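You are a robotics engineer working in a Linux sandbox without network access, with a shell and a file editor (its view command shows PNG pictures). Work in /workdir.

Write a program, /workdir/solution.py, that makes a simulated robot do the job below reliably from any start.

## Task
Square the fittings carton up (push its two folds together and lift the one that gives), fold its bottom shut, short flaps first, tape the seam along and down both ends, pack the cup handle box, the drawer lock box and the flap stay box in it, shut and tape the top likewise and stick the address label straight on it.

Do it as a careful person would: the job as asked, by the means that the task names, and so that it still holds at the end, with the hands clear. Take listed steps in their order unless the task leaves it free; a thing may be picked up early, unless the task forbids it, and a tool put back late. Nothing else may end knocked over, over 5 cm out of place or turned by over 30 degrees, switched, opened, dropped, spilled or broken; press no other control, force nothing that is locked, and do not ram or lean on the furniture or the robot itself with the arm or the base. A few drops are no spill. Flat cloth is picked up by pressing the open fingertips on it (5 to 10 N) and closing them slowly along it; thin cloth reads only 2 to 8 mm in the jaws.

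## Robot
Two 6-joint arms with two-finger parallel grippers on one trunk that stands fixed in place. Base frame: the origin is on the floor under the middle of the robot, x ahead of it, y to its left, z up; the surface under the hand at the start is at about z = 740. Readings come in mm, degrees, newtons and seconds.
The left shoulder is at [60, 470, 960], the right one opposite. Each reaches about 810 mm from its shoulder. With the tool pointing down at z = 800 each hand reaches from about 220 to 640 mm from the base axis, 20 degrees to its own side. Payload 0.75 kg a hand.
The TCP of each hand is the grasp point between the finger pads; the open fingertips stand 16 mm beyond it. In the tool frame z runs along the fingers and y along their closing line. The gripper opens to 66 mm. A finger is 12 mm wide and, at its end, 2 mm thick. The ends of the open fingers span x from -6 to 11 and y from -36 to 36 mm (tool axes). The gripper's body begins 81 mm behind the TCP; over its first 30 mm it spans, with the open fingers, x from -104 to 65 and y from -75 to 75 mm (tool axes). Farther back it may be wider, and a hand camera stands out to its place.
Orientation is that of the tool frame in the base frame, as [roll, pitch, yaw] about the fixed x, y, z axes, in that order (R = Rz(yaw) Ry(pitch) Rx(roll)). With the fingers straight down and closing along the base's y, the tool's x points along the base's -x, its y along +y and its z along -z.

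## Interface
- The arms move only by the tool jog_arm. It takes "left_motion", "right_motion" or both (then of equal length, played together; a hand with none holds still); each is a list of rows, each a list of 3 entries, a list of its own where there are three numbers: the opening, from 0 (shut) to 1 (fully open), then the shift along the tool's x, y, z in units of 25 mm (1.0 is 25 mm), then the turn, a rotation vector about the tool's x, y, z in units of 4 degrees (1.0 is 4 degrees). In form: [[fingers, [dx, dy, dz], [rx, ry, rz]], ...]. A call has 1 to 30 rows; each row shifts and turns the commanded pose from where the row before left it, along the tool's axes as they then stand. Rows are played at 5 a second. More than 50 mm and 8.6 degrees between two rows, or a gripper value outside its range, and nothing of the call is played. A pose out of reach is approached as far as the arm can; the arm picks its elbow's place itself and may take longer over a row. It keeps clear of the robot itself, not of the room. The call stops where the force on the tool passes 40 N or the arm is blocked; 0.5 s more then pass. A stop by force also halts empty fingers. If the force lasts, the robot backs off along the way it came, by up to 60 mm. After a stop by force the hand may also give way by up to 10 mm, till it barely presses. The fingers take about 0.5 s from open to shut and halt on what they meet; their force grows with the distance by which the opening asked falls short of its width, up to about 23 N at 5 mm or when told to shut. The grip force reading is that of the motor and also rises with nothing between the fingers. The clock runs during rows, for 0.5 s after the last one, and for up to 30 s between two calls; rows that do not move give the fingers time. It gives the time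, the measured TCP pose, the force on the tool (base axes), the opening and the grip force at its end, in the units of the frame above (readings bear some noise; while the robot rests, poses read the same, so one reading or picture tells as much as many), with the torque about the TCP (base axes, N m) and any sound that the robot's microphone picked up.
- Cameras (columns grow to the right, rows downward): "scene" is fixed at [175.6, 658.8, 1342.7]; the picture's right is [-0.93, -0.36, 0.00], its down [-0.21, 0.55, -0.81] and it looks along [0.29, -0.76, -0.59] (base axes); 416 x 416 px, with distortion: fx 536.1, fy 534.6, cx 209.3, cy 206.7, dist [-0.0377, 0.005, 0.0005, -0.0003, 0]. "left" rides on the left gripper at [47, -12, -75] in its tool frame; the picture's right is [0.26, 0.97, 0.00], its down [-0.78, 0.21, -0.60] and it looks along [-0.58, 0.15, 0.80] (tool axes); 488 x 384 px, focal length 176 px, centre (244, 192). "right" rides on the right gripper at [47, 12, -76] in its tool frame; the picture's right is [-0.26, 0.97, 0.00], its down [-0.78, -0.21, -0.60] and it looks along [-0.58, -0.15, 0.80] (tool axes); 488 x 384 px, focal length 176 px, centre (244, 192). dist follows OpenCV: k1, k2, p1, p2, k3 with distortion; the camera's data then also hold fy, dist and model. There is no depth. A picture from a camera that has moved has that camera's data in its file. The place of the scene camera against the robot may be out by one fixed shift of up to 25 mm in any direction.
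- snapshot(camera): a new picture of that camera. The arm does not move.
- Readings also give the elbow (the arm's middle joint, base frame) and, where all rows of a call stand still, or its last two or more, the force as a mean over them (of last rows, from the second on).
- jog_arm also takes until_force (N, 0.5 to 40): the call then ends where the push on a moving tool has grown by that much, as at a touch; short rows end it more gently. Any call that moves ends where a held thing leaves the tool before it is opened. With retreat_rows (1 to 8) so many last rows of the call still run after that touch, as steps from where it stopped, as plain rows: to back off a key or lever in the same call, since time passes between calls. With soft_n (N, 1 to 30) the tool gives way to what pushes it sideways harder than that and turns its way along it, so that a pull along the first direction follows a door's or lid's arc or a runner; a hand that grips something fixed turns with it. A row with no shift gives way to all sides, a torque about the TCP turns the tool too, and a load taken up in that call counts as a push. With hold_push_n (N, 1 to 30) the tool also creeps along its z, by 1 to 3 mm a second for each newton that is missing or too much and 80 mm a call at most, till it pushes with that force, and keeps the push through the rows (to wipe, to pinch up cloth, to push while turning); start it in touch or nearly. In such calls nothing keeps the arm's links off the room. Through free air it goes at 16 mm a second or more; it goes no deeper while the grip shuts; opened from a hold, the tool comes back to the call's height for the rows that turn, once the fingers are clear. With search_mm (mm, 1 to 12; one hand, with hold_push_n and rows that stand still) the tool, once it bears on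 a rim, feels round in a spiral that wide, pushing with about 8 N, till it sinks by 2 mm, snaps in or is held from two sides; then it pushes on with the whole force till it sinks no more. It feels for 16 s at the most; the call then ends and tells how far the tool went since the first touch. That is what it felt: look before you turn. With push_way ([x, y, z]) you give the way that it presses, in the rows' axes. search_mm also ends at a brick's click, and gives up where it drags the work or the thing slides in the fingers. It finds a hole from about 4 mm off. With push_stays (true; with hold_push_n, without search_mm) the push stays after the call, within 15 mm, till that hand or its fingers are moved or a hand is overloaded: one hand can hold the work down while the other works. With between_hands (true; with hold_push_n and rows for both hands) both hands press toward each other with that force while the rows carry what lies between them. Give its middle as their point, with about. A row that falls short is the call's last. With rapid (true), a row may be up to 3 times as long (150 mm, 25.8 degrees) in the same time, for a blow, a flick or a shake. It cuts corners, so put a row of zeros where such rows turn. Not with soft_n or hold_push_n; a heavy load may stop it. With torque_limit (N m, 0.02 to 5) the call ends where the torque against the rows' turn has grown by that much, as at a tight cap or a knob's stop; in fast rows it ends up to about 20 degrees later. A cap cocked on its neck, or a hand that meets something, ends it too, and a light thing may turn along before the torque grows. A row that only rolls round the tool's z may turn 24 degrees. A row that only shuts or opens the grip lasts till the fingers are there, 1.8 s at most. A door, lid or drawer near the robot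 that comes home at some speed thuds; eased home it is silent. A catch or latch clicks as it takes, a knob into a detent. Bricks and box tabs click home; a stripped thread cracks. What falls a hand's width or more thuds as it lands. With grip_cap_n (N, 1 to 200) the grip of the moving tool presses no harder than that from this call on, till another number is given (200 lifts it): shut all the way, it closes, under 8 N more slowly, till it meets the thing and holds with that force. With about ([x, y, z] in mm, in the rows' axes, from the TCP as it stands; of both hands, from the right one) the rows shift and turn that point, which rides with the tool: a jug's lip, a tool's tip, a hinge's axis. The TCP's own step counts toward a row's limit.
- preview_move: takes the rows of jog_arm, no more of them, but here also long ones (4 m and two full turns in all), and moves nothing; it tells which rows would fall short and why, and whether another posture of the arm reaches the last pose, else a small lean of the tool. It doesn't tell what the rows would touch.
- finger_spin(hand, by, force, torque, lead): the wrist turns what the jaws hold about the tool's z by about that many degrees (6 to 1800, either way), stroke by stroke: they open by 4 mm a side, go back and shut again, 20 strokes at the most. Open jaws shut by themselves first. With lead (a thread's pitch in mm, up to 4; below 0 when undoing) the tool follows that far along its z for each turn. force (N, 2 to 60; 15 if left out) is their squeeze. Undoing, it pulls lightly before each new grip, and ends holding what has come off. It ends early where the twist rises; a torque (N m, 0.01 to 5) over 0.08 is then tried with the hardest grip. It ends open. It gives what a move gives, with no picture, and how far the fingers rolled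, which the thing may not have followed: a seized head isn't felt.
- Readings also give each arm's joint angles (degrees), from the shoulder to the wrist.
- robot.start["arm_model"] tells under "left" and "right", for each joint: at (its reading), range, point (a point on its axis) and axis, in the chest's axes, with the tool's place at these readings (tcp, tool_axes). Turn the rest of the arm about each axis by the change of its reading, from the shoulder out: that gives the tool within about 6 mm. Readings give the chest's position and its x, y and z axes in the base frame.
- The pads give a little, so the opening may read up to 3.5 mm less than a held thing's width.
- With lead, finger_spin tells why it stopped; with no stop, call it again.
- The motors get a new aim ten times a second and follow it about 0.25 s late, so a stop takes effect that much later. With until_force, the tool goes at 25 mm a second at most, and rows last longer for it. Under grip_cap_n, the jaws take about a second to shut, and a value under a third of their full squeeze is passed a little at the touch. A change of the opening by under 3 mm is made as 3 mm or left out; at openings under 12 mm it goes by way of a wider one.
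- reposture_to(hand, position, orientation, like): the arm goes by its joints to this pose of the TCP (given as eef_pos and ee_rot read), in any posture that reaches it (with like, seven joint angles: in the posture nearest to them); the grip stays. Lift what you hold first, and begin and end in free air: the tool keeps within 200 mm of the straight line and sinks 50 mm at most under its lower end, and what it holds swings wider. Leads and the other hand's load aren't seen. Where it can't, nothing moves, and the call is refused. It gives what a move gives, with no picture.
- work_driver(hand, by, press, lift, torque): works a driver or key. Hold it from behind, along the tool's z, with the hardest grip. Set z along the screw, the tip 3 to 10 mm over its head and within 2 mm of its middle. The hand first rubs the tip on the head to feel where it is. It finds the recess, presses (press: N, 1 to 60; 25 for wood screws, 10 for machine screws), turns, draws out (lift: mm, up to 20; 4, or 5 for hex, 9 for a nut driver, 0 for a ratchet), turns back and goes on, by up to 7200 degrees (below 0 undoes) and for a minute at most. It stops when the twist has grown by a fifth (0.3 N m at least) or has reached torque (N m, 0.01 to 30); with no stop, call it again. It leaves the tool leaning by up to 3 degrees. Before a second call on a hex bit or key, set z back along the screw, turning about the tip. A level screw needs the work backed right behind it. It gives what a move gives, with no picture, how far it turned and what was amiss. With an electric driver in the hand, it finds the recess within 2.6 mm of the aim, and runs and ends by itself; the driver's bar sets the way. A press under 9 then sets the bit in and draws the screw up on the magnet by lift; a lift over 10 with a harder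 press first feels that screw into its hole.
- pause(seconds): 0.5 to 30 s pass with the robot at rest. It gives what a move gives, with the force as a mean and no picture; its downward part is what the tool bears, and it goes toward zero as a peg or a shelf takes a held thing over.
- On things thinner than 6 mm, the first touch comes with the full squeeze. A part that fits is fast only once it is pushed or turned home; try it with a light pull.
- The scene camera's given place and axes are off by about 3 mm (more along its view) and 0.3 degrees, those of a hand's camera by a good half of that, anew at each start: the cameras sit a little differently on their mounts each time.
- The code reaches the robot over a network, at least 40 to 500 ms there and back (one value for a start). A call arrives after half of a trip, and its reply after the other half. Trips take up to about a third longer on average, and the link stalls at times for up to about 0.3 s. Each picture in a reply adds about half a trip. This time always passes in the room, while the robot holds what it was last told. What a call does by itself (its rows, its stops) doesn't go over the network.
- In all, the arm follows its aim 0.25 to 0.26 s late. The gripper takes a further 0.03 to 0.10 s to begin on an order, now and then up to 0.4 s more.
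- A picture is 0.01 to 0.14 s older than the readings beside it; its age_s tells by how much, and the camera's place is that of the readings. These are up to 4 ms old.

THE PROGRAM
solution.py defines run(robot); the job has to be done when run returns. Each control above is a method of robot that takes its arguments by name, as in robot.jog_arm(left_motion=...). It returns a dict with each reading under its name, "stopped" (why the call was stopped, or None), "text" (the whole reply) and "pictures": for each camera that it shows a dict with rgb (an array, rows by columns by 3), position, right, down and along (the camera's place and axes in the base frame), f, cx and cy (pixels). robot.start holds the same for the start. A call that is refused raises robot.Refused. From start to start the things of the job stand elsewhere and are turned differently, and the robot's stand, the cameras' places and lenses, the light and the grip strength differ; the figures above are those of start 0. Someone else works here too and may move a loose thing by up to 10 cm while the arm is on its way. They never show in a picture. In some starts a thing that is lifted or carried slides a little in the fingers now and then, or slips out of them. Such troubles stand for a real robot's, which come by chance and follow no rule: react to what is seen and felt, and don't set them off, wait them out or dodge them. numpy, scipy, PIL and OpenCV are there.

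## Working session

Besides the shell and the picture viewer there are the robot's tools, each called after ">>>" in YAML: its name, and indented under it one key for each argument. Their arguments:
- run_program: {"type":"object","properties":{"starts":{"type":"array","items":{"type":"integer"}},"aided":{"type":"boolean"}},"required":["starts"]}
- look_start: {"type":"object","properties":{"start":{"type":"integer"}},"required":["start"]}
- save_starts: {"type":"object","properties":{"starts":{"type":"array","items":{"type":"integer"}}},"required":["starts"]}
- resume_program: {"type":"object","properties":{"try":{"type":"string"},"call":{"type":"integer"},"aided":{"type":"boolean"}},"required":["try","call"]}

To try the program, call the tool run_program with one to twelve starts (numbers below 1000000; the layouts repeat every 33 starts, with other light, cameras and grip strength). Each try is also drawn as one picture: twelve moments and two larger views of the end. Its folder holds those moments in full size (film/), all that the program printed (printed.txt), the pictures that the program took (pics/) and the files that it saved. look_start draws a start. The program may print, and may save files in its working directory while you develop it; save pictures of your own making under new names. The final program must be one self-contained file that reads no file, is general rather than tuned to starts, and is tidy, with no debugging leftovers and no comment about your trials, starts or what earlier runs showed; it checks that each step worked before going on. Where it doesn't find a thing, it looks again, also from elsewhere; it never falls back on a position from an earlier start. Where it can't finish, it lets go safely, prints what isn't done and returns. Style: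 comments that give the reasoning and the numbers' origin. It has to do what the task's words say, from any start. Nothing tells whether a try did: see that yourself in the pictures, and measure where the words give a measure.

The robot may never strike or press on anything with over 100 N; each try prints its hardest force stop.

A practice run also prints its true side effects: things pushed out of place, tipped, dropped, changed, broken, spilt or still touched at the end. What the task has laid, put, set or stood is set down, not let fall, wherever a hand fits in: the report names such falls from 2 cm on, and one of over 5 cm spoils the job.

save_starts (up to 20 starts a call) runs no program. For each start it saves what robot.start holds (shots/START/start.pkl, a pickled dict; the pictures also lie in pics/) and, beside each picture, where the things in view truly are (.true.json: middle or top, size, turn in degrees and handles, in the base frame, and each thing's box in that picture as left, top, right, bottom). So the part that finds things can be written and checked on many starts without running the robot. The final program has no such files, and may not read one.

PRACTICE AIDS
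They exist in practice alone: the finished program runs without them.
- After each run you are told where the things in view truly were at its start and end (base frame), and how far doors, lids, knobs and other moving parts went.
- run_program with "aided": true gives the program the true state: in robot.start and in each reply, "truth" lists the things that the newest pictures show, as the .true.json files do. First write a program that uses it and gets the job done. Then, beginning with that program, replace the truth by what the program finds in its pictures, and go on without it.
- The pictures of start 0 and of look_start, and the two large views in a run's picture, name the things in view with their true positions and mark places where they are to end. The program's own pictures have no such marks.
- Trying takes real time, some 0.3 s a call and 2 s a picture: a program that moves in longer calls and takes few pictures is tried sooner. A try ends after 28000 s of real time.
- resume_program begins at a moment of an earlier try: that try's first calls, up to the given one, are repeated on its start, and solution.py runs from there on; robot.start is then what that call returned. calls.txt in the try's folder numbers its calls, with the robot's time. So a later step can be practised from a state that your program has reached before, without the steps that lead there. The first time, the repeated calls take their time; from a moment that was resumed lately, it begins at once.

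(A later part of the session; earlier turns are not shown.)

```bash
cd /workdir && grep -n "def \|^class " src/3_things.py && sed -n '/^def label_on/,$p' src/3_things.py
```

```text
12:def placed(parts, p, R):
16:class Block(NamedTuple):
25:    def at(self, along=0.0, across=0.0, z=TABLE):
28:    def corners(self):
31:    def rim(self):
35:    def distance(self, points):
39:    def apart(self, other):
51:def hand(aims):
62:def carton_parts(shear, upper, lower):
81:class Carton(NamedTuple):
95:    def u(self):
99:    def n(self):
103:    def middle(self):
110:    def top(self):
114:    def block(self):
119:    def parts(self):
123:    def put(self, xy, yaw):
126:    def towards(self, goal, share):
142:class Gun(NamedTuple):
149:    def pose(self):
153:    def shape(self):
158:    def blocks(self):
163:def label_on(feeder, along=0.0, across=0.0, twist=0.0):
168:def feeder_shape(numbers):
176:def find_table(views):
189:def find_feeder(views, xs, ys, was=None):
192:    def merit(numbers):
208:def find_box(views, colour, behind, near=None, floor=TABLE):
225:def find_gun(views, carton, near=None):
238:def find_grasp(views, tips, axes, grasp, behind):
241:    def slipped(numbers):
244:    def shape(numbers):
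254:def find_carton(views, *expected, behind=()):
258:    def spread(carton):   # only long flaps that have been creased and aren't taped can stand at any angle
278:def find_flat_carton(views):
283:    def slots(side):
292:def tape_seen(views, carton):
295:    def share(line, views):
307:def label_seen(view, label):
313:def label_skew(views, carton):
315:    def patch(along, across, skew, sides=(114, 76, 0)):
325:def still_there(views, carton, behind, alarms=0):
def label_on(feeder, along=0.0, across=0.0, twist=0.0):
    """The label, 114 by 76, and the room under it. It sticks out by 24 at the feeder's front, unless it has been pushed."""
    return Block(*(feeder.at(31 + along, across) - 57 * heading(feeder.yaw + twist))[:2], feeder.yaw + twist, 114, 76, 75.5)


def feeder_shape(numbers):
    """The dark feeder, 118 by 120 and 73 high, hidden in part by the label."""
    feeder = Block(*numbers[:3], 116, 118, 73)
    return [feeder.corners()], [label_on(feeder, *numbers[3:]).corners()[1::2]]


# ---------------------------------------------------------------- finding them

def find_table(views):
    """The table's near edge (x) and left edge (y): beyond them it is dark or coloured.
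    What lies in the robot's shadow or out of sight isn't counted on."""
    grid, votes = level_grid((130, 560), (-450, 600), TABLE), -0.1
    for view in views:
        pale = np.where(view.saturation > 0.22, -1, np.clip((view.light - 0.52) / 0.1, -1, 1))
        votes += view.sample(np.where(view.evidence("card", *BOXES) > 0, 0.1, pale), grid)
    votes = np.clip(votes, -1, 1)
    near = np.cumsum(votes[:140].sum(0)).argmin()
    left = np.cumsum(votes[:, near:].sum(1)).argmax()
    return grid[left, near, :2]


def find_feeder(views, xs, ys, was=None):
    """The feeder and the label: where the feeder `was`, perhaps with the label pushed askew, or else anywhere within the limits.
    A shadow is as dark, but has nothing white on it."""
    def merit(numbers):
        white = max(label_seen(view, label_on(Block(*numbers[:3], 0, 0, 0), *numbers[3:])) for view in views)
        return match.agreement(numbers) - 0.08 * (len(numbers) > 3) - 0.3 * (not white)

    match, found = Match(views, [view.darkness() for view in views], feeder_shape), []
    if was:
        found = [match.refine(was[:3], (6, 6, 4)),
                 match.best([(*was[:3], 0, across, twist) for across in (-20, 0, 20) for twist in range(-60, 61, 15)], (3, 3, 2, 6, 6, 6))]
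    if max(map(merit, found), default=0) < 0.6:
        found += [match.best([(*xy, yaw) for yaw in range(-45, 46, 15)], (10, 10, 8), 2) for xy in match.spots(45, 110, 4, xs, ys)]
    numbers = max(found, key=merit)
    demand(match.agreement(numbers) > 0.5, "the label feeder isn't to be seen")
    feeder = Block(*numbers[:3], 118, 120, 75)
    return feeder, label_on(feeder, *numbers[3:])


def find_box(views, colour, behind, near=None, floor=TABLE):
    """A box on any of its faces, hidden in part by the things that it may be behind; close to `near`, if that is given."""
    length, width, height = BOXES[colour]
    match = Match(views, [view.evidence(colour, filled=True, behind=behind) for view in views],
                  lambda box: ([Block(*box).corners() + Z * (floor - TABLE)],))
    if near:
        found = [match.refine(near, (6, 6, 6, 0, 0, 0))]
    else:
        faces = ((length, width, height), (length, height, width), (width, height, length))
        found = [match.best([(*xy, yaw, *face) for yaw in range(0, 180, 30)], (8, 8, 15, 0, 0, 0), 2)
                 for xy in match.spots(floor - TABLE + 20, 60, ys=(-450, 520)) for face in faces]
    # Seen aslant, a box on its side has nearly the outline of a flat one, which is by far the likelier.
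    box = max(found, key=lambda box: match.score(box) * (1.06 if box[5] == height else 1))
    demand(match.agreement(box) > 0.5, f"the {BOX_NAMES[colour]} isn't to be seen")
    return Block(*box)


def find_gun(views, carton, near=None):
    """To some cameras card is as deep in colour as tape, so the carton's part of each picture is left out."""
    match = Match(views, [view.evidence("red", "tape", behind=carton.parts()) for view in views], lambda gun: Gun(*gun).shape())
    gun = match.refine(near, (6, 6, 3, 0)) if near else None
    if not near or match.agreement(gun) < 0.88:   # the handle or the roll shows most: the rest is swung round it
        found = [match.best([(*(xy - Gun(0, 0, yaw, lie).shape()[0][part].mean(0)[:2]), yaw, lie) for part in (0, 1)
                             for xy in match.spots(Gun(0, 0, 0, lie).shape()[0][part][:, 2].mean() - TABLE, 70) for yaw in range(0, 360, 8)],
                            (12, 12, 5, 0), 4) for lie in LIES]
        gun = max(found, key=match.score)
    demand(match.agreement(gun) > 0.8, "the tape gun isn't to be seen")
    return Gun(gun[0], gun[1], wrap(gun[2]), gun[3])


def find_grasp(views, tips, axes, grasp, behind):
    """Where the fingertips are on the gun that they hold: it may have slid between them, and turned. The hand's
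    own camera sees it large but end on; the other hand's sees it from the side, which counts for far more."""
    def slipped(numbers):
        return grasp[0] + (numbers[0], 0, numbers[1]), turn(Y, numbers[2]) @ grasp[1]

    def shape(numbers):
        p, R = slipped(numbers)
        return (placed(GUN, tips - axes @ R.T @ p, axes @ R.T),)

    match = Match(views, [view.evidence("red", "tape", behind=hiding) for view, hiding in zip(views, ((), behind))], shape, (0.05, 1))
    numbers = match.best([(along, 0, by) for along in range(-90, 11, 10) for by in (-15, 0, 15)], (5, 4, 4))
    demand(match.agreement(numbers) > 0.8, "the tape gun isn't to be seen in the jaws")
    return slipped(numbers)


def find_carton(views, *expected, behind=()):
    """The carton in one of the expected states, near its expected place or else anywhere."""
    match = Match(views, [view.evidence("card", behind=behind) for view in views], lambda carton: (Carton(*carton).parts(),))

    def spread(carton):   # only long flaps that have been creased and aren't taped can stand at any angle
        loose = 8 * (10 < max(carton.long_left, carton.long_right) < 80)
        return 8, 8, 4, 0 if carton.lower_shut or carton.long_left > 80 else 4, 0, loose, loose, 0, 0

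    # From its ends, a lying tube that leans one way looks much like one that leans the other.
    expected += tuple(carton._replace(shear=60) for carton in expected if carton.lying and carton.shear > 70 and not carton.lower_shut)
    found = [match.refine(carton, spread(carton)) for carton in expected]
    if max(map(match.agreement, found)) < 0.9:
        found += [match.best([carton.put(xy, carton.yaw + by) for xy in match.spots(40, 200, 2) for by in range(-90, 90, 20)],
                             np.multiply(spread(carton), 2)) for carton in expected]
    carton = Carton(*max(found, key=match.score))
    # Loose flaps don't stay as low as 65 degrees, and one that seems to stand edge on to both cameras isn't there.
    shut = carton._replace(long_left=90, long_right=90)
    if (any(state.long_left > 80 for state in expected) and max(carton.long_left, carton.long_right) > 65
            and match.score(shut) > match.score(carton) - 500):
        carton = Carton(*match.refine(shut, spread(shut)))
    demand(match.agreement(carton) > 0.8, "the carton isn't to be seen as it should be")
    return carton


def find_flat_carton(views):
    """The flat carton, its yaw towards the fold that has the short wall on top. The outline is the same
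    either way round; the slots between the flaps, 150 from that fold, tell which."""
    carton = find_carton(views, Carton(400, -250, 90, shear=3, lying=1))

    def slots(side):
        grid = np.array([[point(carton, 751) + carton.u * side * along + carton.n * across for along in range(25, 46)]
                         for across in (*range(-120, -60, 4), *range(60, 120, 4))])
        lights = [view.sample(view.light, grid) for view in views]
        return np.mean([1 - row.min() / np.median(row) for light in lights for row in light if row.min() > 0])

    return carton if slots(1) > slots(-1) else carton._replace(yaw=carton.yaw + 180)


def tape_seen(views, carton):
    """The taped shares of the seam and of the upper 30 mm of both end walls. Tape is redder than
    the card beside it, by 6 to 20 percent, or else it shines."""
    def share(line, views):
        grid = line + np.array([-8, 8, -45, 45])[:, None, None] * carton.n
        looks = [(view.sample((rgb[..., 0] + 4) / (rgb[..., 1] + 4), grid), view.sample(view.light, grid))
                 for view in views for rgb in [cv2.blur(view.rgb.astype(np.float32), (3, 3))]]
        return np.any([(red[:2] > 1.04 * red[2:].max(0)) & (red[2:].max(0) > 0.9) | (light[:2] > 1.15 * light[2:].max(0)) & (red[2:].min(0) > 0.9)
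                       for red, light in looks], 0).all(0).mean()

    legs = [share(carton.top + 113 * side * carton.u - np.outer(range(10, 31, 2), Z),
                  [view for view in views if (view.p - carton.top) @ carton.u * side > 113]) for side in (-1, 1)]
    return share(carton.top + np.outer(range(-100, 101, 4), carton.u), views), *legs


def label_seen(view, label):
    """Whether its place is white, but for the print."""
    grid = np.array([[label.at(along, across, 814) for across in range(-25, 26, 5)] for along in range(-25, 45, 5)])
    return np.mean(view.sample(view.light, grid) > 0.6) > 0.5


def label_skew(views, carton):
    """The angle between the carton and the label, 114 by 76: the patch on its top that isn't card."""
    def patch(along, across, skew, sides=(114, 76, 0)):
        return [carton.top + along * carton.u + across * carton.n + CORNERS * sides @ turn(Z, carton.yaw + skew).T]

    match = Match(views, [-view.evidence("card") * view.outline(patch(0, 0, 0, (LONG, SHORT, 0))) for view in views],
                  lambda numbers: (patch(*numbers),))
    numbers = match.best([(0, across, skew) for across in (0, 35) for skew in (-20, 0, 20)], (8, 8, 5))
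    demand(match.agreement(numbers) > 0.7, "the label isn't on the carton")
    return numbers[2]


def still_there(views, carton, behind, alarms=0):
    """From close by and half hidden it may seem to be a centimetre off, so each alarm in a row is harder to raise."""
    match = Match(views, [view.evidence("card", behind=behind) for view in views], lambda carton: (Carton(*carton).parts(),))
    seen = match.refine(carton, (6, 6, 3, 0, 0, 0, 0, 0, 0), 1)
    return match.agreement(seen) > 0.85 - 0.08 * alarms and size((seen - carton)[:3] * (1, 1, 2)) < 12 + 8 * alarms
```

```bash
cd /workdir && cat src/0_head.py src/1_motion.py src/4_job.py
```

```text
"""Makes up the fittings carton, packs three boxes in it, tapes it and labels it.

The hands first survey the table. Marks that both cameras see give the errors of the joints' readings, so
that all later moves are made in the true base frame. Things are found by laying the outlines of their
shapes over the colours in the pictures.

From then on the program looks at the carton, does the step that its state calls for, and looks again: so
each step is checked by the next look, and after a slip or a shove the work goes on from what is there.

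Lengths are in mm, angles in degrees, forces in newtons. The sizes of things are measured on the things.
"""
from contextlib import suppress
from functools import cache, partial
from itertools import combinations, islice, product
from typing import NamedTuple

import cv2
import numpy as np
from scipy.optimize import minimize
from scipy.sparse import csr_matrix
from scipy.sparse.csgraph import connected_components
from scipy.spatial.transform import Rotation

X, Y, Z = np.eye(3)
TABLE = 740.0


class Hitch(Exception):
    """A step did not go as planned. The caller backs off, looks again and retries."""


class Failure(Exception):
    """Something has gone wrong that can't be made good."""


def demand(condition, trouble):
    if not condition:
        raise Hitch(trouble)


# ---------------------------------------------------------------- geometry

def sin(degrees):
    return np.sin(np.radians(degrees))


def cos(degrees):
    return np.cos(np.radians(degrees))


def wrap(degrees, period=360.0):
    return (degrees + period / 2) % period - period / 2


def size(v):
    return float(np.linalg.norm(v))


def unit(v):
    return np.asarray(v, float) / size(v)


def point(xy, z):
    return np.array([xy[0], xy[1], z], float)


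def heading(degrees):
    return np.array([cos(degrees), sin(degrees), 0.0])


def bearing(v):
    return float(np.degrees(np.arctan2(v[1], v[0])))


def turn(axis, degrees):
    x, y, z = unit(axis)
    K = np.array([[0, -z, y], [z, 0, -x], [-y, x, 0]])
    return np.eye(3) + sin(degrees) * K + (1 - cos(degrees)) * K @ K


def rotation(vector):
    return Rotation.from_rotvec(vector, degrees=True).as_matrix()


def rotation_vector(R):
    return Rotation.from_matrix(R).as_rotvec(degrees=True)


def frame(z, x):
    z = unit(z)
    x = unit(x - z * (x @ z))
    return np.column_stack([x, np.cross(z, x), z])


def lean(way, degrees, camera_up=False):
    """Fingers down, tipped towards the level direction `way`, the jaws closing across it."""
    up = way * cos(degrees) + Z * sin(degrees)
    return frame(way * sin(degrees) - Z * cos(degrees), up if camera_up else -up)


def between(a, b, share):
    return a[0] + (b[0] - a[0]) * share, a[1] @ rotation(rotation_vector(a[1].T @ b[1]) * share)


def steps(a, b, mm, degrees):
    return int(np.ceil(max(size(b[0] - a[0]) / mm, size(rotation_vector(a[1].T @ b[1])) / degrees, 1)))


# ---------------------------------------------------------------- arms

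TIPS = 16.0     # the fingertips stand this far beyond the TCP
JAWS = 66.0     # widest opening


class Aim(NamedTuple):
    """A waypoint: the place of the fingertips' middle, the tool's axes, the opening in mm
    (None: as it is), a force to put on the work, and where it acts, measured from the tips."""
    p: np.ndarray
    R: np.ndarray
    gap: float = None
    push: np.ndarray = np.zeros(3)
    at: np.ndarray = np.zeros(3)

    def moved(self, by):
        return self._replace(p=self.p + by)

    def opened(self, gap):
        return self._replace(gap=gap)


class Arm:
    """One arm: its links and ranges (those of the robot's arm_model), and what it was last told."""
    LOW = np.array([-175.0, -104, 26, -175, -105, -175])   # the elbow is kept 15 degrees off straight
    HIGH = np.array([175.0, 70, 178, 175, 126, 175])
    UPPER, FORE, HAND = np.array([60.0, 0, 300]), 300.0, 199.7 + TIPS
    GIVE = np.array([0.6, 0.25, 0.27, 0.5, 0.4, 3.5])   # degrees per N m, measured by pressing

    def __init__(self, name):
        self.name = name
        self.side = 1 if name == "left" else -1
        self.shoulder = np.array([60.0, 470.0 * self.side, 960.0])
        self.offset = np.zeros(6)    # true joint angles less the readings
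        self.mount = np.zeros(6)     # the camera's true seat against the given one: mm, degrees
        self.trim = np.zeros(6)      # the lag that the friction model leaves over
        self.drift = np.zeros(6)     # the way in which each joint last moved, -1 to 1
        self.cast = None             # the camera's colour cast
        self.load = 0.0, np.zeros(3)   # the weight in the jaws, and its middle in the tool's axes
        self.aim = self.q = self.command = None

    def chain(self, q):
        """The tips' pose, with a point on each joint's axis and that axis."""
        s = -self.side
        R1 = turn(Z, s * q[0])
        R2 = R1 @ turn(Y, q[1])
        R3 = R2 @ turn(Y, q[2])
        R4 = R3 @ turn(Z, s * q[3])
        R = R4 @ turn(Y, q[4]) @ turn(Z, s * q[5])
        elbow = self.shoulder + R2 @ self.UPPER
        wrist = elbow + R3[:, 2] * self.FORE
        points = np.array([self.shoulder, self.shoulder, elbow, elbow, wrist, wrist])
        axes = np.array([s * Z, R1[:, 1], R1[:, 1], s * R3[:, 2], R4[:, 1], s * R[:, 2]])
        return wrist + R[:, 2] * self.HAND, R, points, axes

    def solve(self, p, R):
        """The joint angles for a pose, with the wrist bent either way; none if out of reach."""
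        s, w = -self.side, p - R[:, 2] * self.HAND - self.shoulder
        a, b, d = size(self.UPPER), self.FORE, size(w)
        if d > a + b - 3:
            return []
        kink = np.arctan2(self.UPPER[0], self.UPPER[2])
        q2 = np.arctan2(size(w[:2]), w[2]) - np.arccos((a * a + d * d - b * b) / (2 * a * d)) - kink
        q3 = np.pi - np.arccos((a * a + b * b - d * d) / (2 * a * b)) + kink
        M = (turn(Z, bearing(w)) @ turn(Y, np.degrees(q2 + q3))).T @ R
        return [np.degrees([s * np.arctan2(w[1], w[0]), q2, q3, s * np.arctan2(k * M[1, 2], k * M[0, 2]),
                            k * np.arccos(np.clip(M[2, 2], -1, 1)), s * np.arctan2(k * M[2, 1], -k * M[2, 0])])
                for k in (1, -1)]

    def room(self, q):
        """Degrees to the nearest joint end, or to the straight wrist, where the arm can't follow. The robot goes by its readings."""
        q = q - self.offset
        return min((q - self.LOW).min(), (self.HIGH - q).min(), abs(q[4]) - 8)

    def follow(self, q, aims):
        """The least room on straight lines from the joint angles q through the aims."""
        least, last = self.room(q), self.chain(q)[:2]
        for aim in aims:
            n = steps(last, aim, 40, 8)
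            if n > 21:   # half a turn might be made either way round
                return -np.inf
            for k in range(1, n + 1):
                options = self.solve(*between(last, aim, k / n))
                if not options or np.abs(options[int(q[4] < 0)] - q).max() > 70:
                    return -np.inf
                q = options[int(q[4] < 0)]
                least = min(least, self.room(q))
            last = aim
        return least

    def told(self, q, aim):
        """The pose to ask for so that the soft joints end at q, pushing as the aim says."""
        p, R, points, axes = self.chain(q)
        elbow, wrist = points[2], points[4]
        # Link masses in kg and the lags in degrees are fitted to readings of free moves:
        # each joint trails by its friction, the shoulder's growing with the weight that it bears.
        masses = ((0.8, 0.3 * self.shoulder + 0.7 * elbow), (0.75, (elbow + wrist) / 2), (1.05, wrist + R[:, 2] * 66))
        weight = 9.81e-3 * sum(m * (c - self.shoulder) @ np.cross(axes[1], Z) for m, c in masses)
        lag = -self.drift * np.array([0.08, 0.065 * weight + 0.22, 0.45, 0.0, 0.2, 0.1])
        lag[1] += 0.065 * weight - 0.1
        for force, at in ((aim.push, aim.at), (Z * self.load[0], R @ self.load[1])):
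            lag -= self.GIVE * np.sum(axes * np.cross((p + at - points) / 1000, force), axis=1)
        p, R = self.chain(q - self.offset - lag - self.trim)[:2]
        return p - R[:, 2] * TIPS, R


class Body:
    """Both arms, moved in the true base frame."""

    def __init__(self, robot):
        self.robot, self.reply, self.heard = robot, robot.start, ""
        self.left, self.right = self.arms = Arm("left"), Arm("right")
        self.take_stock()

    def joints(self, arm):
        return np.delete(self.reply[arm.name + "_joint angles"], 2)   # the third is a dummy

    def read(self, arm):
        return (np.array(self.reply[arm.name + "_eef_pos"]),
                Rotation.from_euler("xyz", self.reply[arm.name + "_ee_rot"], degrees=True).as_matrix())

    def gap(self, arm):
        return self.reply[arm.name + "_opening"]

    def force(self, arm):
        return np.array(self.reply[arm.name + "_wrist_force"])

    def pose(self, arm):
        """Where the fingertips truly are."""
        p, R = self.read(arm)
        return corrected(arm, self.joints(arm), arm.offset, p + R[:, 2] * TIPS, R)

    def lag(self, arm):
        """How far the point at which the hand pushes is from where it should be."""
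        p, R = self.pose(arm)
        return p + R @ arm.aim.R.T @ arm.aim.at - arm.aim.p - arm.aim.at

    def take_stock(self):
        """At the start and after a stop the commanded pose is the measured one."""
        for arm in self.arms:
            arm.command = self.read(arm)
            self.reckon(arm)

    def reckon(self, arm):
        arm.q, arm.aim = self.joints(arm) + arm.offset, Aim(*self.pose(arm), arm.aim.gap if arm.aim else JAWS)

    def trim(self, *arms):
        """In free air, what a hand falls short by is added to its later commands."""
        for arm in arms or self.arms:
            arm.trim = np.clip(arm.trim + self.joints(arm) + arm.offset - arm.q, -2.5, 2.5)

    def call(self, name, **arguments):
        try:
            self.reply = getattr(self.robot, name)(**arguments)
        except self.robot.Refused as refusal:
            raise Hitch(f"{name} was refused: {refusal}") from None
        self.heard += self.reply.get("heard", "")

    def move(self, plan, mm=35, degrees=7, rest=1, holding=None, **options):
        """Takes each arm of the plan through its aims on straight lines, the arms in step, at so
        many mm and degrees a row. `holding` is the width of a thing that must stay in the jaws."""
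        plan = {arm: [aims] if isinstance(aims, Aim) else list(aims) for arm, aims in plan.items()}
        count = max(map(len, plan.values()))
        plan = {arm: aims + aims[-1:] * (count - len(aims)) for arm, aims in plan.items()}
        for _ in range(4):
            rows = self.lay_out(plan, mm, degrees, rest)
            leg = self.play(rows, options)
            demand(not holding or min(map(self.gap, plan)) > holding - 9, "the thing has left the fingers")
            if leg is None:
                return
            # Springy card or a box just let go counts as a held thing leaving: go on from there.
            plan = {arm: aims[leg:] for arm, aims in plan.items()}
        raise Hitch("the move keeps being stopped")

    def lay_out(self, plan, mm, degrees, rest):
        """Rows of (number of the leg, {arm: (aim, joint angles)})."""
        rows, last = [], {arm: (arm.aim, arm.q) for arm in plan}
        for leg, ends in enumerate(zip(*plan.values())):
            begins = [last[arm][0] for arm in plan]
            n = max(steps(a, b, mm, degrees) for a, b in zip(begins, ends))
            for share in np.arange(1, n + 1) / n:
                for arm, a, b in zip(plan, begins, ends):
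                    aim = Aim(*between(a, b, share), a.gap if b.gap is None else b.gap,
                              a.push + (b.push - a.push) * share, a.at + (b.at - a.at) * share)
                    options = arm.solve(aim.p, aim.R)
                    if not options:
                        raise Hitch(f"the {arm.name} hand can't reach {aim.p.round()}")
                    last[arm] = aim, min(options, key=lambda q: size(q - last[arm][1]))
                rows.append((leg, dict(last)))
        return rows + rows[-1:] * rest

    def play(self, rows, options):
        """Plays the rows; gives the leg at which a held thing left the tool, if one did."""
        while rows:
            arms, legs = list(rows[0][1]), []
            before = {arm: (arm.aim, arm.q, arm.command, arm.drift) for arm in arms}
            motions = {arm.name + "_motion": [] for arm in arms}
            while rows and len(legs) <= 27:
                (leg, row), rows = rows[0], rows[1:]
                told = {}
                for arm, (aim, q) in row.items():
                    arm.drift = np.clip(arm.drift + (q - arm.q) / 0.4, -1, 1)
                    arm.aim, arm.q, told[arm] = aim, q, arm.told(q, aim)
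                n = max(steps(arm.command, told[arm], 49, 8.4) for arm in arms)
                legs += [leg] * n
                for arm in arms:
                    for k in range(n, 0, -1):
                        (p0, R0), (p, R) = arm.command, between(arm.command, told[arm], 1 / k)
                        motions[arm.name + "_motion"].append([float(arm.aim.gap / JAWS), (R0.T @ (p - p0) / 25).tolist(),
                                                              (rotation_vector(R0.T @ R) / 4).tolist()])
                        arm.command = p, R
            try:
                self.call("jog_arm", **motions, **options)
            except Hitch:
                for arm, state in before.items():
                    arm.aim, arm.q, arm.command, arm.drift = state
                raise
            stopped = self.reply["stopped"]
            short = [text for key, text in self.reply.items() if "out of reach" in key]
            if stopped:
                self.take_stock()
                if "held thing" not in stopped:
                    raise Hitch(stopped)
                return legs[int(stopped.split("row ")[1].split()[0].strip(":")) - 1]
            if short:   # the commanded pose is now unknown: a move by the joints to where the arm is sets it anew
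                for arm in arms:
                    self.reckon(arm)
                    self.reposture(arm, arm.q)
                raise Hitch(short[0])
        return None

    def rise(self, arm, z=1010):
        """Straight up, as far as the reach allows."""
        for top in np.arange(z, arm.aim.p[2], -30):
            if arm.follow(arm.q, [arm.aim.moved(Z * (top - arm.aim.p[2]))]) > 0:
                return self.move({arm: Aim(point(arm.aim.p, top), arm.aim.R)})

    def enter(self, plan, **options):
        """Brings each arm through free air to the first of its aims, with the wrist bent the way
        that leaves room for the others too. If no straight line leads there, it goes by its joints."""
        plan = {arm: [aims] if isinstance(aims, Aim) else aims for arm, aims in plan.items()}
< truncated lines 350-427 >
...s[0][:2]))


class Hands:
    """Ways of moving and looking that all the steps share."""

    plate = PLATE

    def __init__(self, robot):
        self.body = Body(robot)
        self.left, self.right = self.arms = self.body.arms
        self.move, self.rise = self.body.move, self.body.rise

    def both(self, pose, *stations):
        """The plan that takes each arm through pose(arm, *station) for each station."""
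        return {arm: [pose(arm, *station) for station in stations] for arm in self.arms}

    def approach(self, plan, **options):
        """Through free air to the plan's first aims, and on through the rest, ready for exact work."""
        self.body.enter(plan)
        if any(len(aims) > 1 for aims in plan.values()):
            self.move(plan, **options)
        demand(max(size(self.body.lag(arm)) for arm in plan) < 22, "something is in the hand's way")
        self.body.trim(*plan)

    def settle(self, arm):
        """In free air: friction leaves a hand up to 5 mm off its aim, which is asked for again till it is there."""
        for _ in range(3):
            if size(self.body.lag(arm)) > 1.5:
                self.body.trim(arm)
                self.move({arm: arm.aim})

    def bear(self, plan, force):
        """From 9 mm above its aim each hand sinks till it presses with this force; gives how far above the aim
        that is. Fingertips that can't slide are stiff, 4 N for each mm, so no picture is exact enough for it."""
        free, heights = {arm: self.body.force(arm)[2] for arm in plan}, dict.fromkeys(plan, 9.0)
        for _ in range(14):
            self.move({arm: aim.moved(Z * heights[arm]) for arm, aim in plan.items()}, 8)
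            missing = {arm: force - self.body.force(arm)[2] + free[arm] for arm in plan}
            if max(missing.values()) < 0:
                return heights
            for arm in plan:
                heights[arm] -= np.clip(missing[arm] / 3, 1.5, 4) * (missing[arm] >= 0)
        raise Hitch("there is nothing under the fingertips")

    def look(self, plan):
        self.body.enter(plan)
        return self.pictures(*plan)

    def vantage(self, arm, target, way, tilt, far=210):
        """The pose for a look at the target that comes nearest to this way and tilt."""
        for back, (swing, by) in product((0, 80, 160), sorted(product(range(-60, 61, 15), range(-20, 51, 10)), key=size)):
            aim = gaze(target, way + swing, tilt + by, far + back)
            if reachable(arm, aim, 10):
                return aim
        raise Hitch(f"the {arm.name} hand can't get a look at {target.round()}")

    def pictures(self, *arms):
        return [self.body.picture(arm) for arm in arms]

    def grip(self, arm, gap=0):
        self.move({arm: arm.aim.opened(gap)}, rest=3)

    def rest(self, *arms):
        """Up, and out of the way of the other arm."""
        for arm in arms:
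            self.rise(arm)
        self.body.enter({arm: Aim(np.array(REST[arm.name]), lean(X, 0), JAWS) for arm in arms})

    def withdraw(self):
        """After a hitch: lets go, and backs out along the fingers."""
        for arm in self.arms:
            self.body.reckon(arm)
            arm.load, arm.trim = (0.0, np.zeros(3)), np.zeros(6)
        for way_out, arm in product((lambda arm: self.grip(arm, min(JAWS, self.body.gap(arm) + 25)),
                                     lambda arm: self.move({arm: arm.aim.moved(Z * 15 - arm.aim.R[:, 2] * 50)}, mm=12),
                                     self.rest), self.arms):
            with suppress(Hitch):
                way_out(arm)

    def attempt(self, step, *arguments, tries=4):
        """Every step begins by looking, so after a hitch it can simply be begun again. The robot keeps off its
        plate by its readings, which are out by a centimetre: where it objects, the plate is given more room."""
        for tries_left in range(tries - 1, -1, -1):
            try:
                return step(*arguments)
            except Hitch as hitch:
                print(f"{step.__name__.replace('_', ' ')}: {hitch}")
                self.plate = self.plate._replace(x=self.plate.x + 8) if "robot's body" in str(hitch) else PLATE
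                self.withdraw()
                if not tries_left:
                    raise


class Bench(Hands):
    """What is known of the things on the table, and the handling of the small boxes."""

    kerb = 165   # boxes to the left of this leave the hands all the room that they can use; it gives way on a narrow table

    def survey(self):
        views = self.pictures(*self.arms)
        for poses in zip(SURVEY["left"], SURVEY["right"]):
            views += self.look({arm: Aim(np.array(p, float), lean(heading(way), tilt) @ turn(Z, roll))
                                for arm, (p, way, tilt, roll) in zip(self.arms, poses)})
        demand(calibrate(self.arms, views) > 40, "too little is to be seen to check the arms by")
        for arm in self.arms:
            self.body.reckon(arm)
        self.near_edge, self.left_edge = find_table(views)
        self.feeder, self.label = find_feeder(views[::2], (self.near_edge + 120, 780), (-100, self.left_edge - 40))
        self.carton = find_flat_carton(views[1::2])
        self.gun = find_gun(views[1::2], self.carton)
        self.boxes = {colour: find_box(views[2::2], colour, self.screen) for colour in BOXES}

    @property
    def screen(self):
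        """What is left out of a picture when a box is looked for: the feeder hides them, and the gun is red too."""
        return [block.corners() for block in (self.feeder, self.label, *self.gun.blocks())]

    def sweep(self, arm):
        """Views of this arm's side of the table, for a thing that isn't where it was."""
        self.rest(*self.arms)
        return [view for p, way, tilt, roll in SURVEY[arm.name]
                for view in self.look({arm: Aim(np.array(p, float) + Z * 60, lean(heading(way), tilt) @ turn(Z, roll))})]

    def obstacles(self, *but):
        """All that stands on the table but the named things. The flat carton is in no hand's way."""
        carton = [self.carton.block()] if self.carton.lower_shut and "carton" not in but else []
        return [self.feeder, self.label, *self.gun.blocks(), *carton] + [box for colour, box in self.boxes.items() if colour not in but]

    def clear(self, aims, *but):
        points = hand(aims)
        return all(thing.distance(points) > 4 for thing in [self.plate, *self.obstacles(*but)])

    def drag(self, routes, force=7):
        """Presses the shut fingertips on a thing's top and draws it along the routes."""
        self.approach({arm: [aims[0].moved(Z * 90), aims[0].moved(Z * 25)] for arm, aims in routes.items()})
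        heights = self.bear({arm: aims[0] for arm, aims in routes.items()}, 4)
        self.move({arm: [aim._replace(push=force * (0.4 * unit(aims[-1].p - aims[0].p + 1e-3) - Z)).moved(Z * heights[arm]) for aim in aims]
                   for arm, aims in routes.items()}, 14, 5)
        self.move({arm: [Aim(arm.aim.p + Z * up, arm.aim.R) for up in (8, 90)] for arm in routes}, 20)

    def pressing(self, arm, places, top, but="carton", tilts=(15, 0, -20, 30, 45, 55)):
        """Aims for dragging through these places, leaning no more than need be; None if there are none."""
        for tilt, swing in product(tilts, (0, 25, -25, 50, -50)):
            aims = [Aim(point(xy, top), lean(heading(bearing(point(xy, 0) - arm.shoulder) + swing), tilt), 0) for xy in places]
            if reachable(arm, [aims[0].moved(Z * 90), *aims, aims[-1].moved(Z * 90)]) and self.clear(aims, but):
                return aims
        return None

    # ---- boxes

    def grip_on(self, box, way, offset, tilt=0, slack=20):
        """Jaws across the box, `offset` from its middle along `way`."""
        way = heading(box.yaw + way)
        return Aim(point(box.at() + way * offset, TABLE + box.height - DEPTH), lean(way, tilt), min(JAWS, box.width + slack))

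    def can_grip(self, aim, *gone):
        return self.clear([aim], *gone) and reachable(self.left, [aim.moved(Z * 120), aim])

    def grips(self, colour, box):
        return ((way, offset, tilt, slack) for slack, tilt, offset, way in product((20, 9), (0, 20, 35), (0, 20, -20), (0, 180))
                if self.can_grip(self.grip_on(box, way, offset, tilt, slack), colour))

    def packing_grips(self, colour, box, margin=0):
        """The ways in which it can be gripped for packing, when the carton stands by and the boxes before it are gone."""
        gone = list(BOXES)[:list(BOXES).index(colour) + 1]
        carton = self.carton if self.carton.lower_shut else Carton(max(305, self.near_edge + 90), 10, 90, lower_shut=1)
        return [way for way in (0, 180) if self.can_grip(aim := self.grip_on(box, way, OFF_MIDDLE, 0, 20 + 2 * margin), *gone)
                and carton.block().distance(hand([aim])) > 4 + margin]

    def locate(self, colour):
        """Looks at a box from above its last place, and for it if it isn't there."""
        box = self.boxes[colour]
        views = self.look({self.left: self.vantage(self.left, box.at(), bearing(box.at() - self.left.shoulder), 10, 190)})
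        try:
            self.boxes[colour] = find_box(views, colour, self.screen)
        except Hitch:
            self.boxes[colour] = find_box(self.sweep(self.left), colour, self.screen)

    def take(self, colour, *grip):
        """Grips a box, after a last look from just above it."""
        arm, box = self.left, self.boxes[colour]
        self.rise(arm, 880)
        self.approach({arm: [self.grip_on(box, *grip).moved(Z * up) for up in (120, 70)]})
        seen = self.boxes[colour] = find_box(self.pictures(arm), colour, self.screen, box)
        demand(size(np.subtract(seen, box)[:3]) < 15, f"the {BOX_NAMES[colour]} has been moved")
        aim = self.grip_on(seen, *grip)
        self.approach({arm: aim.moved(Z * 32)}, mm=15)
        self.move({arm: aim}, mm=8, until_force=20)
        self.grip(arm)
        demand(abs(self.body.gap(arm) - box.width + 2) < 5, f"the {BOX_NAMES[colour]} isn't in the jaws")

    def parking(self, colour):
        """Places on the left of the table, clear of the hands' work on the carton. The nearest come first,
        but a row that is filled from the near edge on leaves the most room for the others."""
        box = self.boxes[colour]
        spots = [box._replace(x=x, y=y, yaw=yaw) for x in np.arange(260, 640, 15) for y in np.arange(155, 420, 15) for yaw in (0, 45, 90, 135)]
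        spots.sort(key=lambda spot: size(np.subtract(spot, box)[:2]) + spot.x + abs(spot.yaw - 90) / 2)
        for self.kerb in range(self.kerb, 119, -15):
            if found := list(islice((spot for spot in spots if self.parked(colour, spot, 6)), 12)):
                return found
        return []

    def parked(self, colour, box, margin=0):
        """It lies beyond the kerb, can be gripped when its turn comes, and leaves room to grip those before it."""
        rim, before = box.rim(), [self.boxes[other] for other in list(self.boxes)[:list(self.boxes).index(colour)]]
        return (rim[:, 1].min() > self.kerb + margin and box.y < self.left_edge - 25 - margin and box.x > self.near_edge + 25 + margin
                and all(thing.distance(rim) > 15 + 2 * margin for thing in self.obstacles(colour))
                and self.packing_grips(colour, box, margin)
                and all(box.distance(hand([self.grip_on(other, way, OFF_MIDDLE)])) > 4 + margin
                        for other in before if other.y > self.kerb for way in (0, 180)))

    def park(self, colour):
        """Sets a box aside. One that the fingers can't get round is first drawn out by its top."""
        self.locate(colour)
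        for _ in range(5):
            box = self.boxes[colour]
            if self.parked(colour, box):
                return
            spots = self.parking(colour)
            demand(spots, f"there is no room for the {BOX_NAMES[colour]}")
            for spot, grip, by in product(spots, self.grips(colour, box), (0, 180)):
                spot = spot._replace(yaw=spot.yaw + by)
                start, end = self.grip_on(box, *grip), self.grip_on(spot, *grip)
                passed = [thing.height for thing in self.obstacles(colour)
                          if thing.distance(np.linspace(box.at(), spot.at(), 12)) < 70]
                route = [aim.moved(Z * up).opened(0) for aim, up in zip((start, start, end, end), (0, *[max(passed, default=12) + 15] * 2, 12))]
                passing = [Aim(*between(*route[1:3], share), box.width) for share in np.linspace(0, 1, 7)]
                if self.can_grip(end, colour) and self.clear(passing, colour) and reachable(self.left, [start.moved(Z * 120), *route]):
                    self.take(colour, *grip)
                    self.boxes[colour] = box._replace(x=(box.x + spot.x) / 2, y=(box.y + spot.y) / 2)
                    self.move({self.left: route[1:]}, mm=25, holding=box.width)
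                    self.move({self.left: end.opened(0)}, mm=5, rest=0)
                    self.grip(self.left, end.gap)
                    self.move({self.left: end.moved(Z * 90)}, mm=20)
                    self.boxes[colour] = spot
                    self.boxes[colour] = find_box(self.pictures(self.left), colour, self.screen, spot)
                    break
            else:
                self.draw_out(colour)
        demand(self.parked(colour, self.boxes[colour]), f"the {BOX_NAMES[colour]} is still in the way")

    def draw_out(self, colour):
        """Either hand draws it to the nearest place where the left one can grip it, if need be pushing the carton."""
        box = self.boxes[colour]
        for avoided, far, way, arm in product(([self.carton.block()], []), (40, 80, 120, 160), range(0, 360, 20), self.arms):
            places = np.linspace(box.at(), box.at() + far * heading(way), 5)
            goal, swept = box._replace(x=places[-1, 0], y=places[-1, 1]), np.concatenate([box.rim() + place - box.at() for place in places[1:]])
            if (goal.x > self.near_edge + 20 and goal.y < self.left_edge - 30
                    and all(thing.distance(swept) > 3 for thing in self.obstacles(colour) + avoided)
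                    and len(list(islice(self.grips(colour, goal), 4))) == 4
                    and (aims := self.pressing(arm, places - 8 * heading(way), TABLE + box.height, colour))):
                self.rest(*self.arms)
                self.drag({arm: aims}, 8)
                self.boxes[colour] = goal
                self.rest(self.right)
                return self.locate(colour)
        raise Hitch(f"the {BOX_NAMES[colour]} can't be got at")

    def clear_the_way(self):
        for colour in sorted(self.boxes, key=lambda colour: size(self.boxes[colour].at() - (250, 300, TABLE))):
            if not self.parked(colour, self.boxes[colour]):
                with suppress(Hitch):   # then the work on the carton has to go round it
                    self.attempt(self.park, colour)
```

```bash
cd /workdir && sed -n '335,400p' src/1_motion.py; sed -n '1,32p' src/4_job.py
```

```text
    def enter(self, plan, **options):
        """Brings each arm through free air to the first of its aims, with the wrist bent the way
        that leaves room for the others too. If no straight line leads there, it goes by its joints."""
        plan = {arm: [aims] if isinstance(aims, Aim) else aims for arm, aims in plan.items()}
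        for arm, aims in plan.items():
            if arm.follow(arm.q, aims) <= 3:
                self.change_posture(arm, aims)
        straight = {arm: aims[0] for arm, aims in plan.items()
                    if steps(arm.aim, aims[0], 0.1, 0.1) > 1 or aims[0].gap not in (None, arm.aim.gap)}
        if straight:
            self.move(straight, **options)

    def change_posture(self, arm, aims):
        """By the joints to well above the first aim. Where the even path of the joints strays 200 mm from the
        straight line or sinks by 50, the robot takes another that can't be foreseen: so it goes in stages that don't."""
        def even(q):
            path = np.array([arm.chain(q)[0] for q in np.linspace(arm.q, q, 9)])
            line = np.linspace(path[0], path[-1], 9)
            return max(map(size, path - line)) < 140 and path[:, 2].min() > line[:, 2].min() - 30

        postures = [(2 * min(arm.follow(q, aims), 10) + up / 20 - size(q - arm.q) / 50, q)
                    for up in (0, 40, 80, 120) if aims[0].p[2] + up < 1100 or not up for q in arm.solve(aims[0].p + Z * up, aims[0].R)]
        merit, goal = max(postures, key=lambda posture: posture[0], default=(-np.inf, None))
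        demand(merit > -16, f"the {arm.name} hand can't work at {aims[0].p.round()}")
        self.rise(arm, 1040)
        for _ in range(12):
            stages = sorted(filter(even, np.linspace(goal, arm.q, 8, endpoint=False)), key=lambda q: abs(q[4]) < 12)   # a straight wrist last
            if not any(self.reposture(arm, q) for q in [*stages, goal]):
                break
            if size(goal - arm.q) < 0.01:
                return
        raise Hitch(f"the {arm.name} arm finds no way to {aims[0].p.round()}")

    def reposture(self, arm, q):
        """Whether the robot has found a way to these joint angles."""
        arm.drift, arm.trim = np.clip((q - arm.q) / 0.4, -1, 1), np.zeros(6)
        aim = Aim(*arm.chain(q)[:2], arm.aim.gap)
        p, R = arm.told(q, aim)
        try:
            self.call("reposture_to", hand=arm.name, position=p.tolist(), like=np.insert(q - arm.offset, 2, 0).tolist(),
                      orientation=Rotation.from_matrix(R).as_euler("xyz", degrees=True).tolist())
        except Hitch:
            return False
        if self.reply["stopped"]:
            self.take_stock()
            raise Hitch(self.reply["stopped"])
        arm.aim, arm.q, arm.command = aim, q, (p, R)
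        return True

    def picture(self, arm):
        return View(self.robot.snapshot(camera=arm.name)["pictures"][arm.name], arm, self)


def corrected(arm, readings, offset, p, R):
    """A pose that rides on the hand, moved from where the motors place it to where it is."""
    p0, R0 = arm.chain(readings)[:2]
    p1, R1 = arm.chain(readings + offset)[:2]
    return p1 + R1 @ R0.T @ (p - p0), R1 @ R0.T @ R


# ---------------------------------------------------------------- the job

# Survey poses: the tips' place, the way and angle of the lean, and a roll about the fingers. Between
# them every joint turns widely, and both cameras see the leaflet, the boxes and the carton.
SURVEY = {"left": [((300, 230, 980), 0, -12, 0), ((400, 330, 970), -75, 40, 0), ((450, 150, 940), -100, 25, -30),
                   ((350, 30, 950), -10, 35, 0), ((300, 120, 1000), 30, 20, 20), ((430, 200, 1010), -30, -5, 0)],
          "right": [((300, -300, 980), 0, -12, 0), ((420, -470, 970), 60, 35, 0), ((470, -300, 950), 100, 25, 30),
                    ((340, -240, 950), 15, 35, 0), ((300, -400, 1000), -25, 15, -20), ((430, -480, 1010), 20, -5, 0)]}
REST = {"left": (310, 330, 1000.0), "right": (310, -450, 1000.0)}
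DEPTH, OFF_MIDDLE = 25.0, 12.0   # the fingertips on a box: below its top, and from its middle when it is packed
PLATE = Block(60, 0, 0, 240, 1300, 150)   # the arms' base plate, with the 20 mm that the robot keeps from it


def gaze(target, way, tilt, far):
    """The fingers point at the target: the camera sees best along them."""
    R = lean(heading(way), tilt)
    return Aim(target - R @ (20, 0, far), R, JAWS)


def reachable(arm, aims, room=5):
    aims = [aims] if isinstance(aims, Aim) else aims
    return any(arm.follow(q, aims[1:]) > room for q in arm.solve(*aims[0][:2]))


class Hands:
    """Ways of moving and looking that all the steps share."""

    plate = PLATE

    def __init__(self, robot):
```

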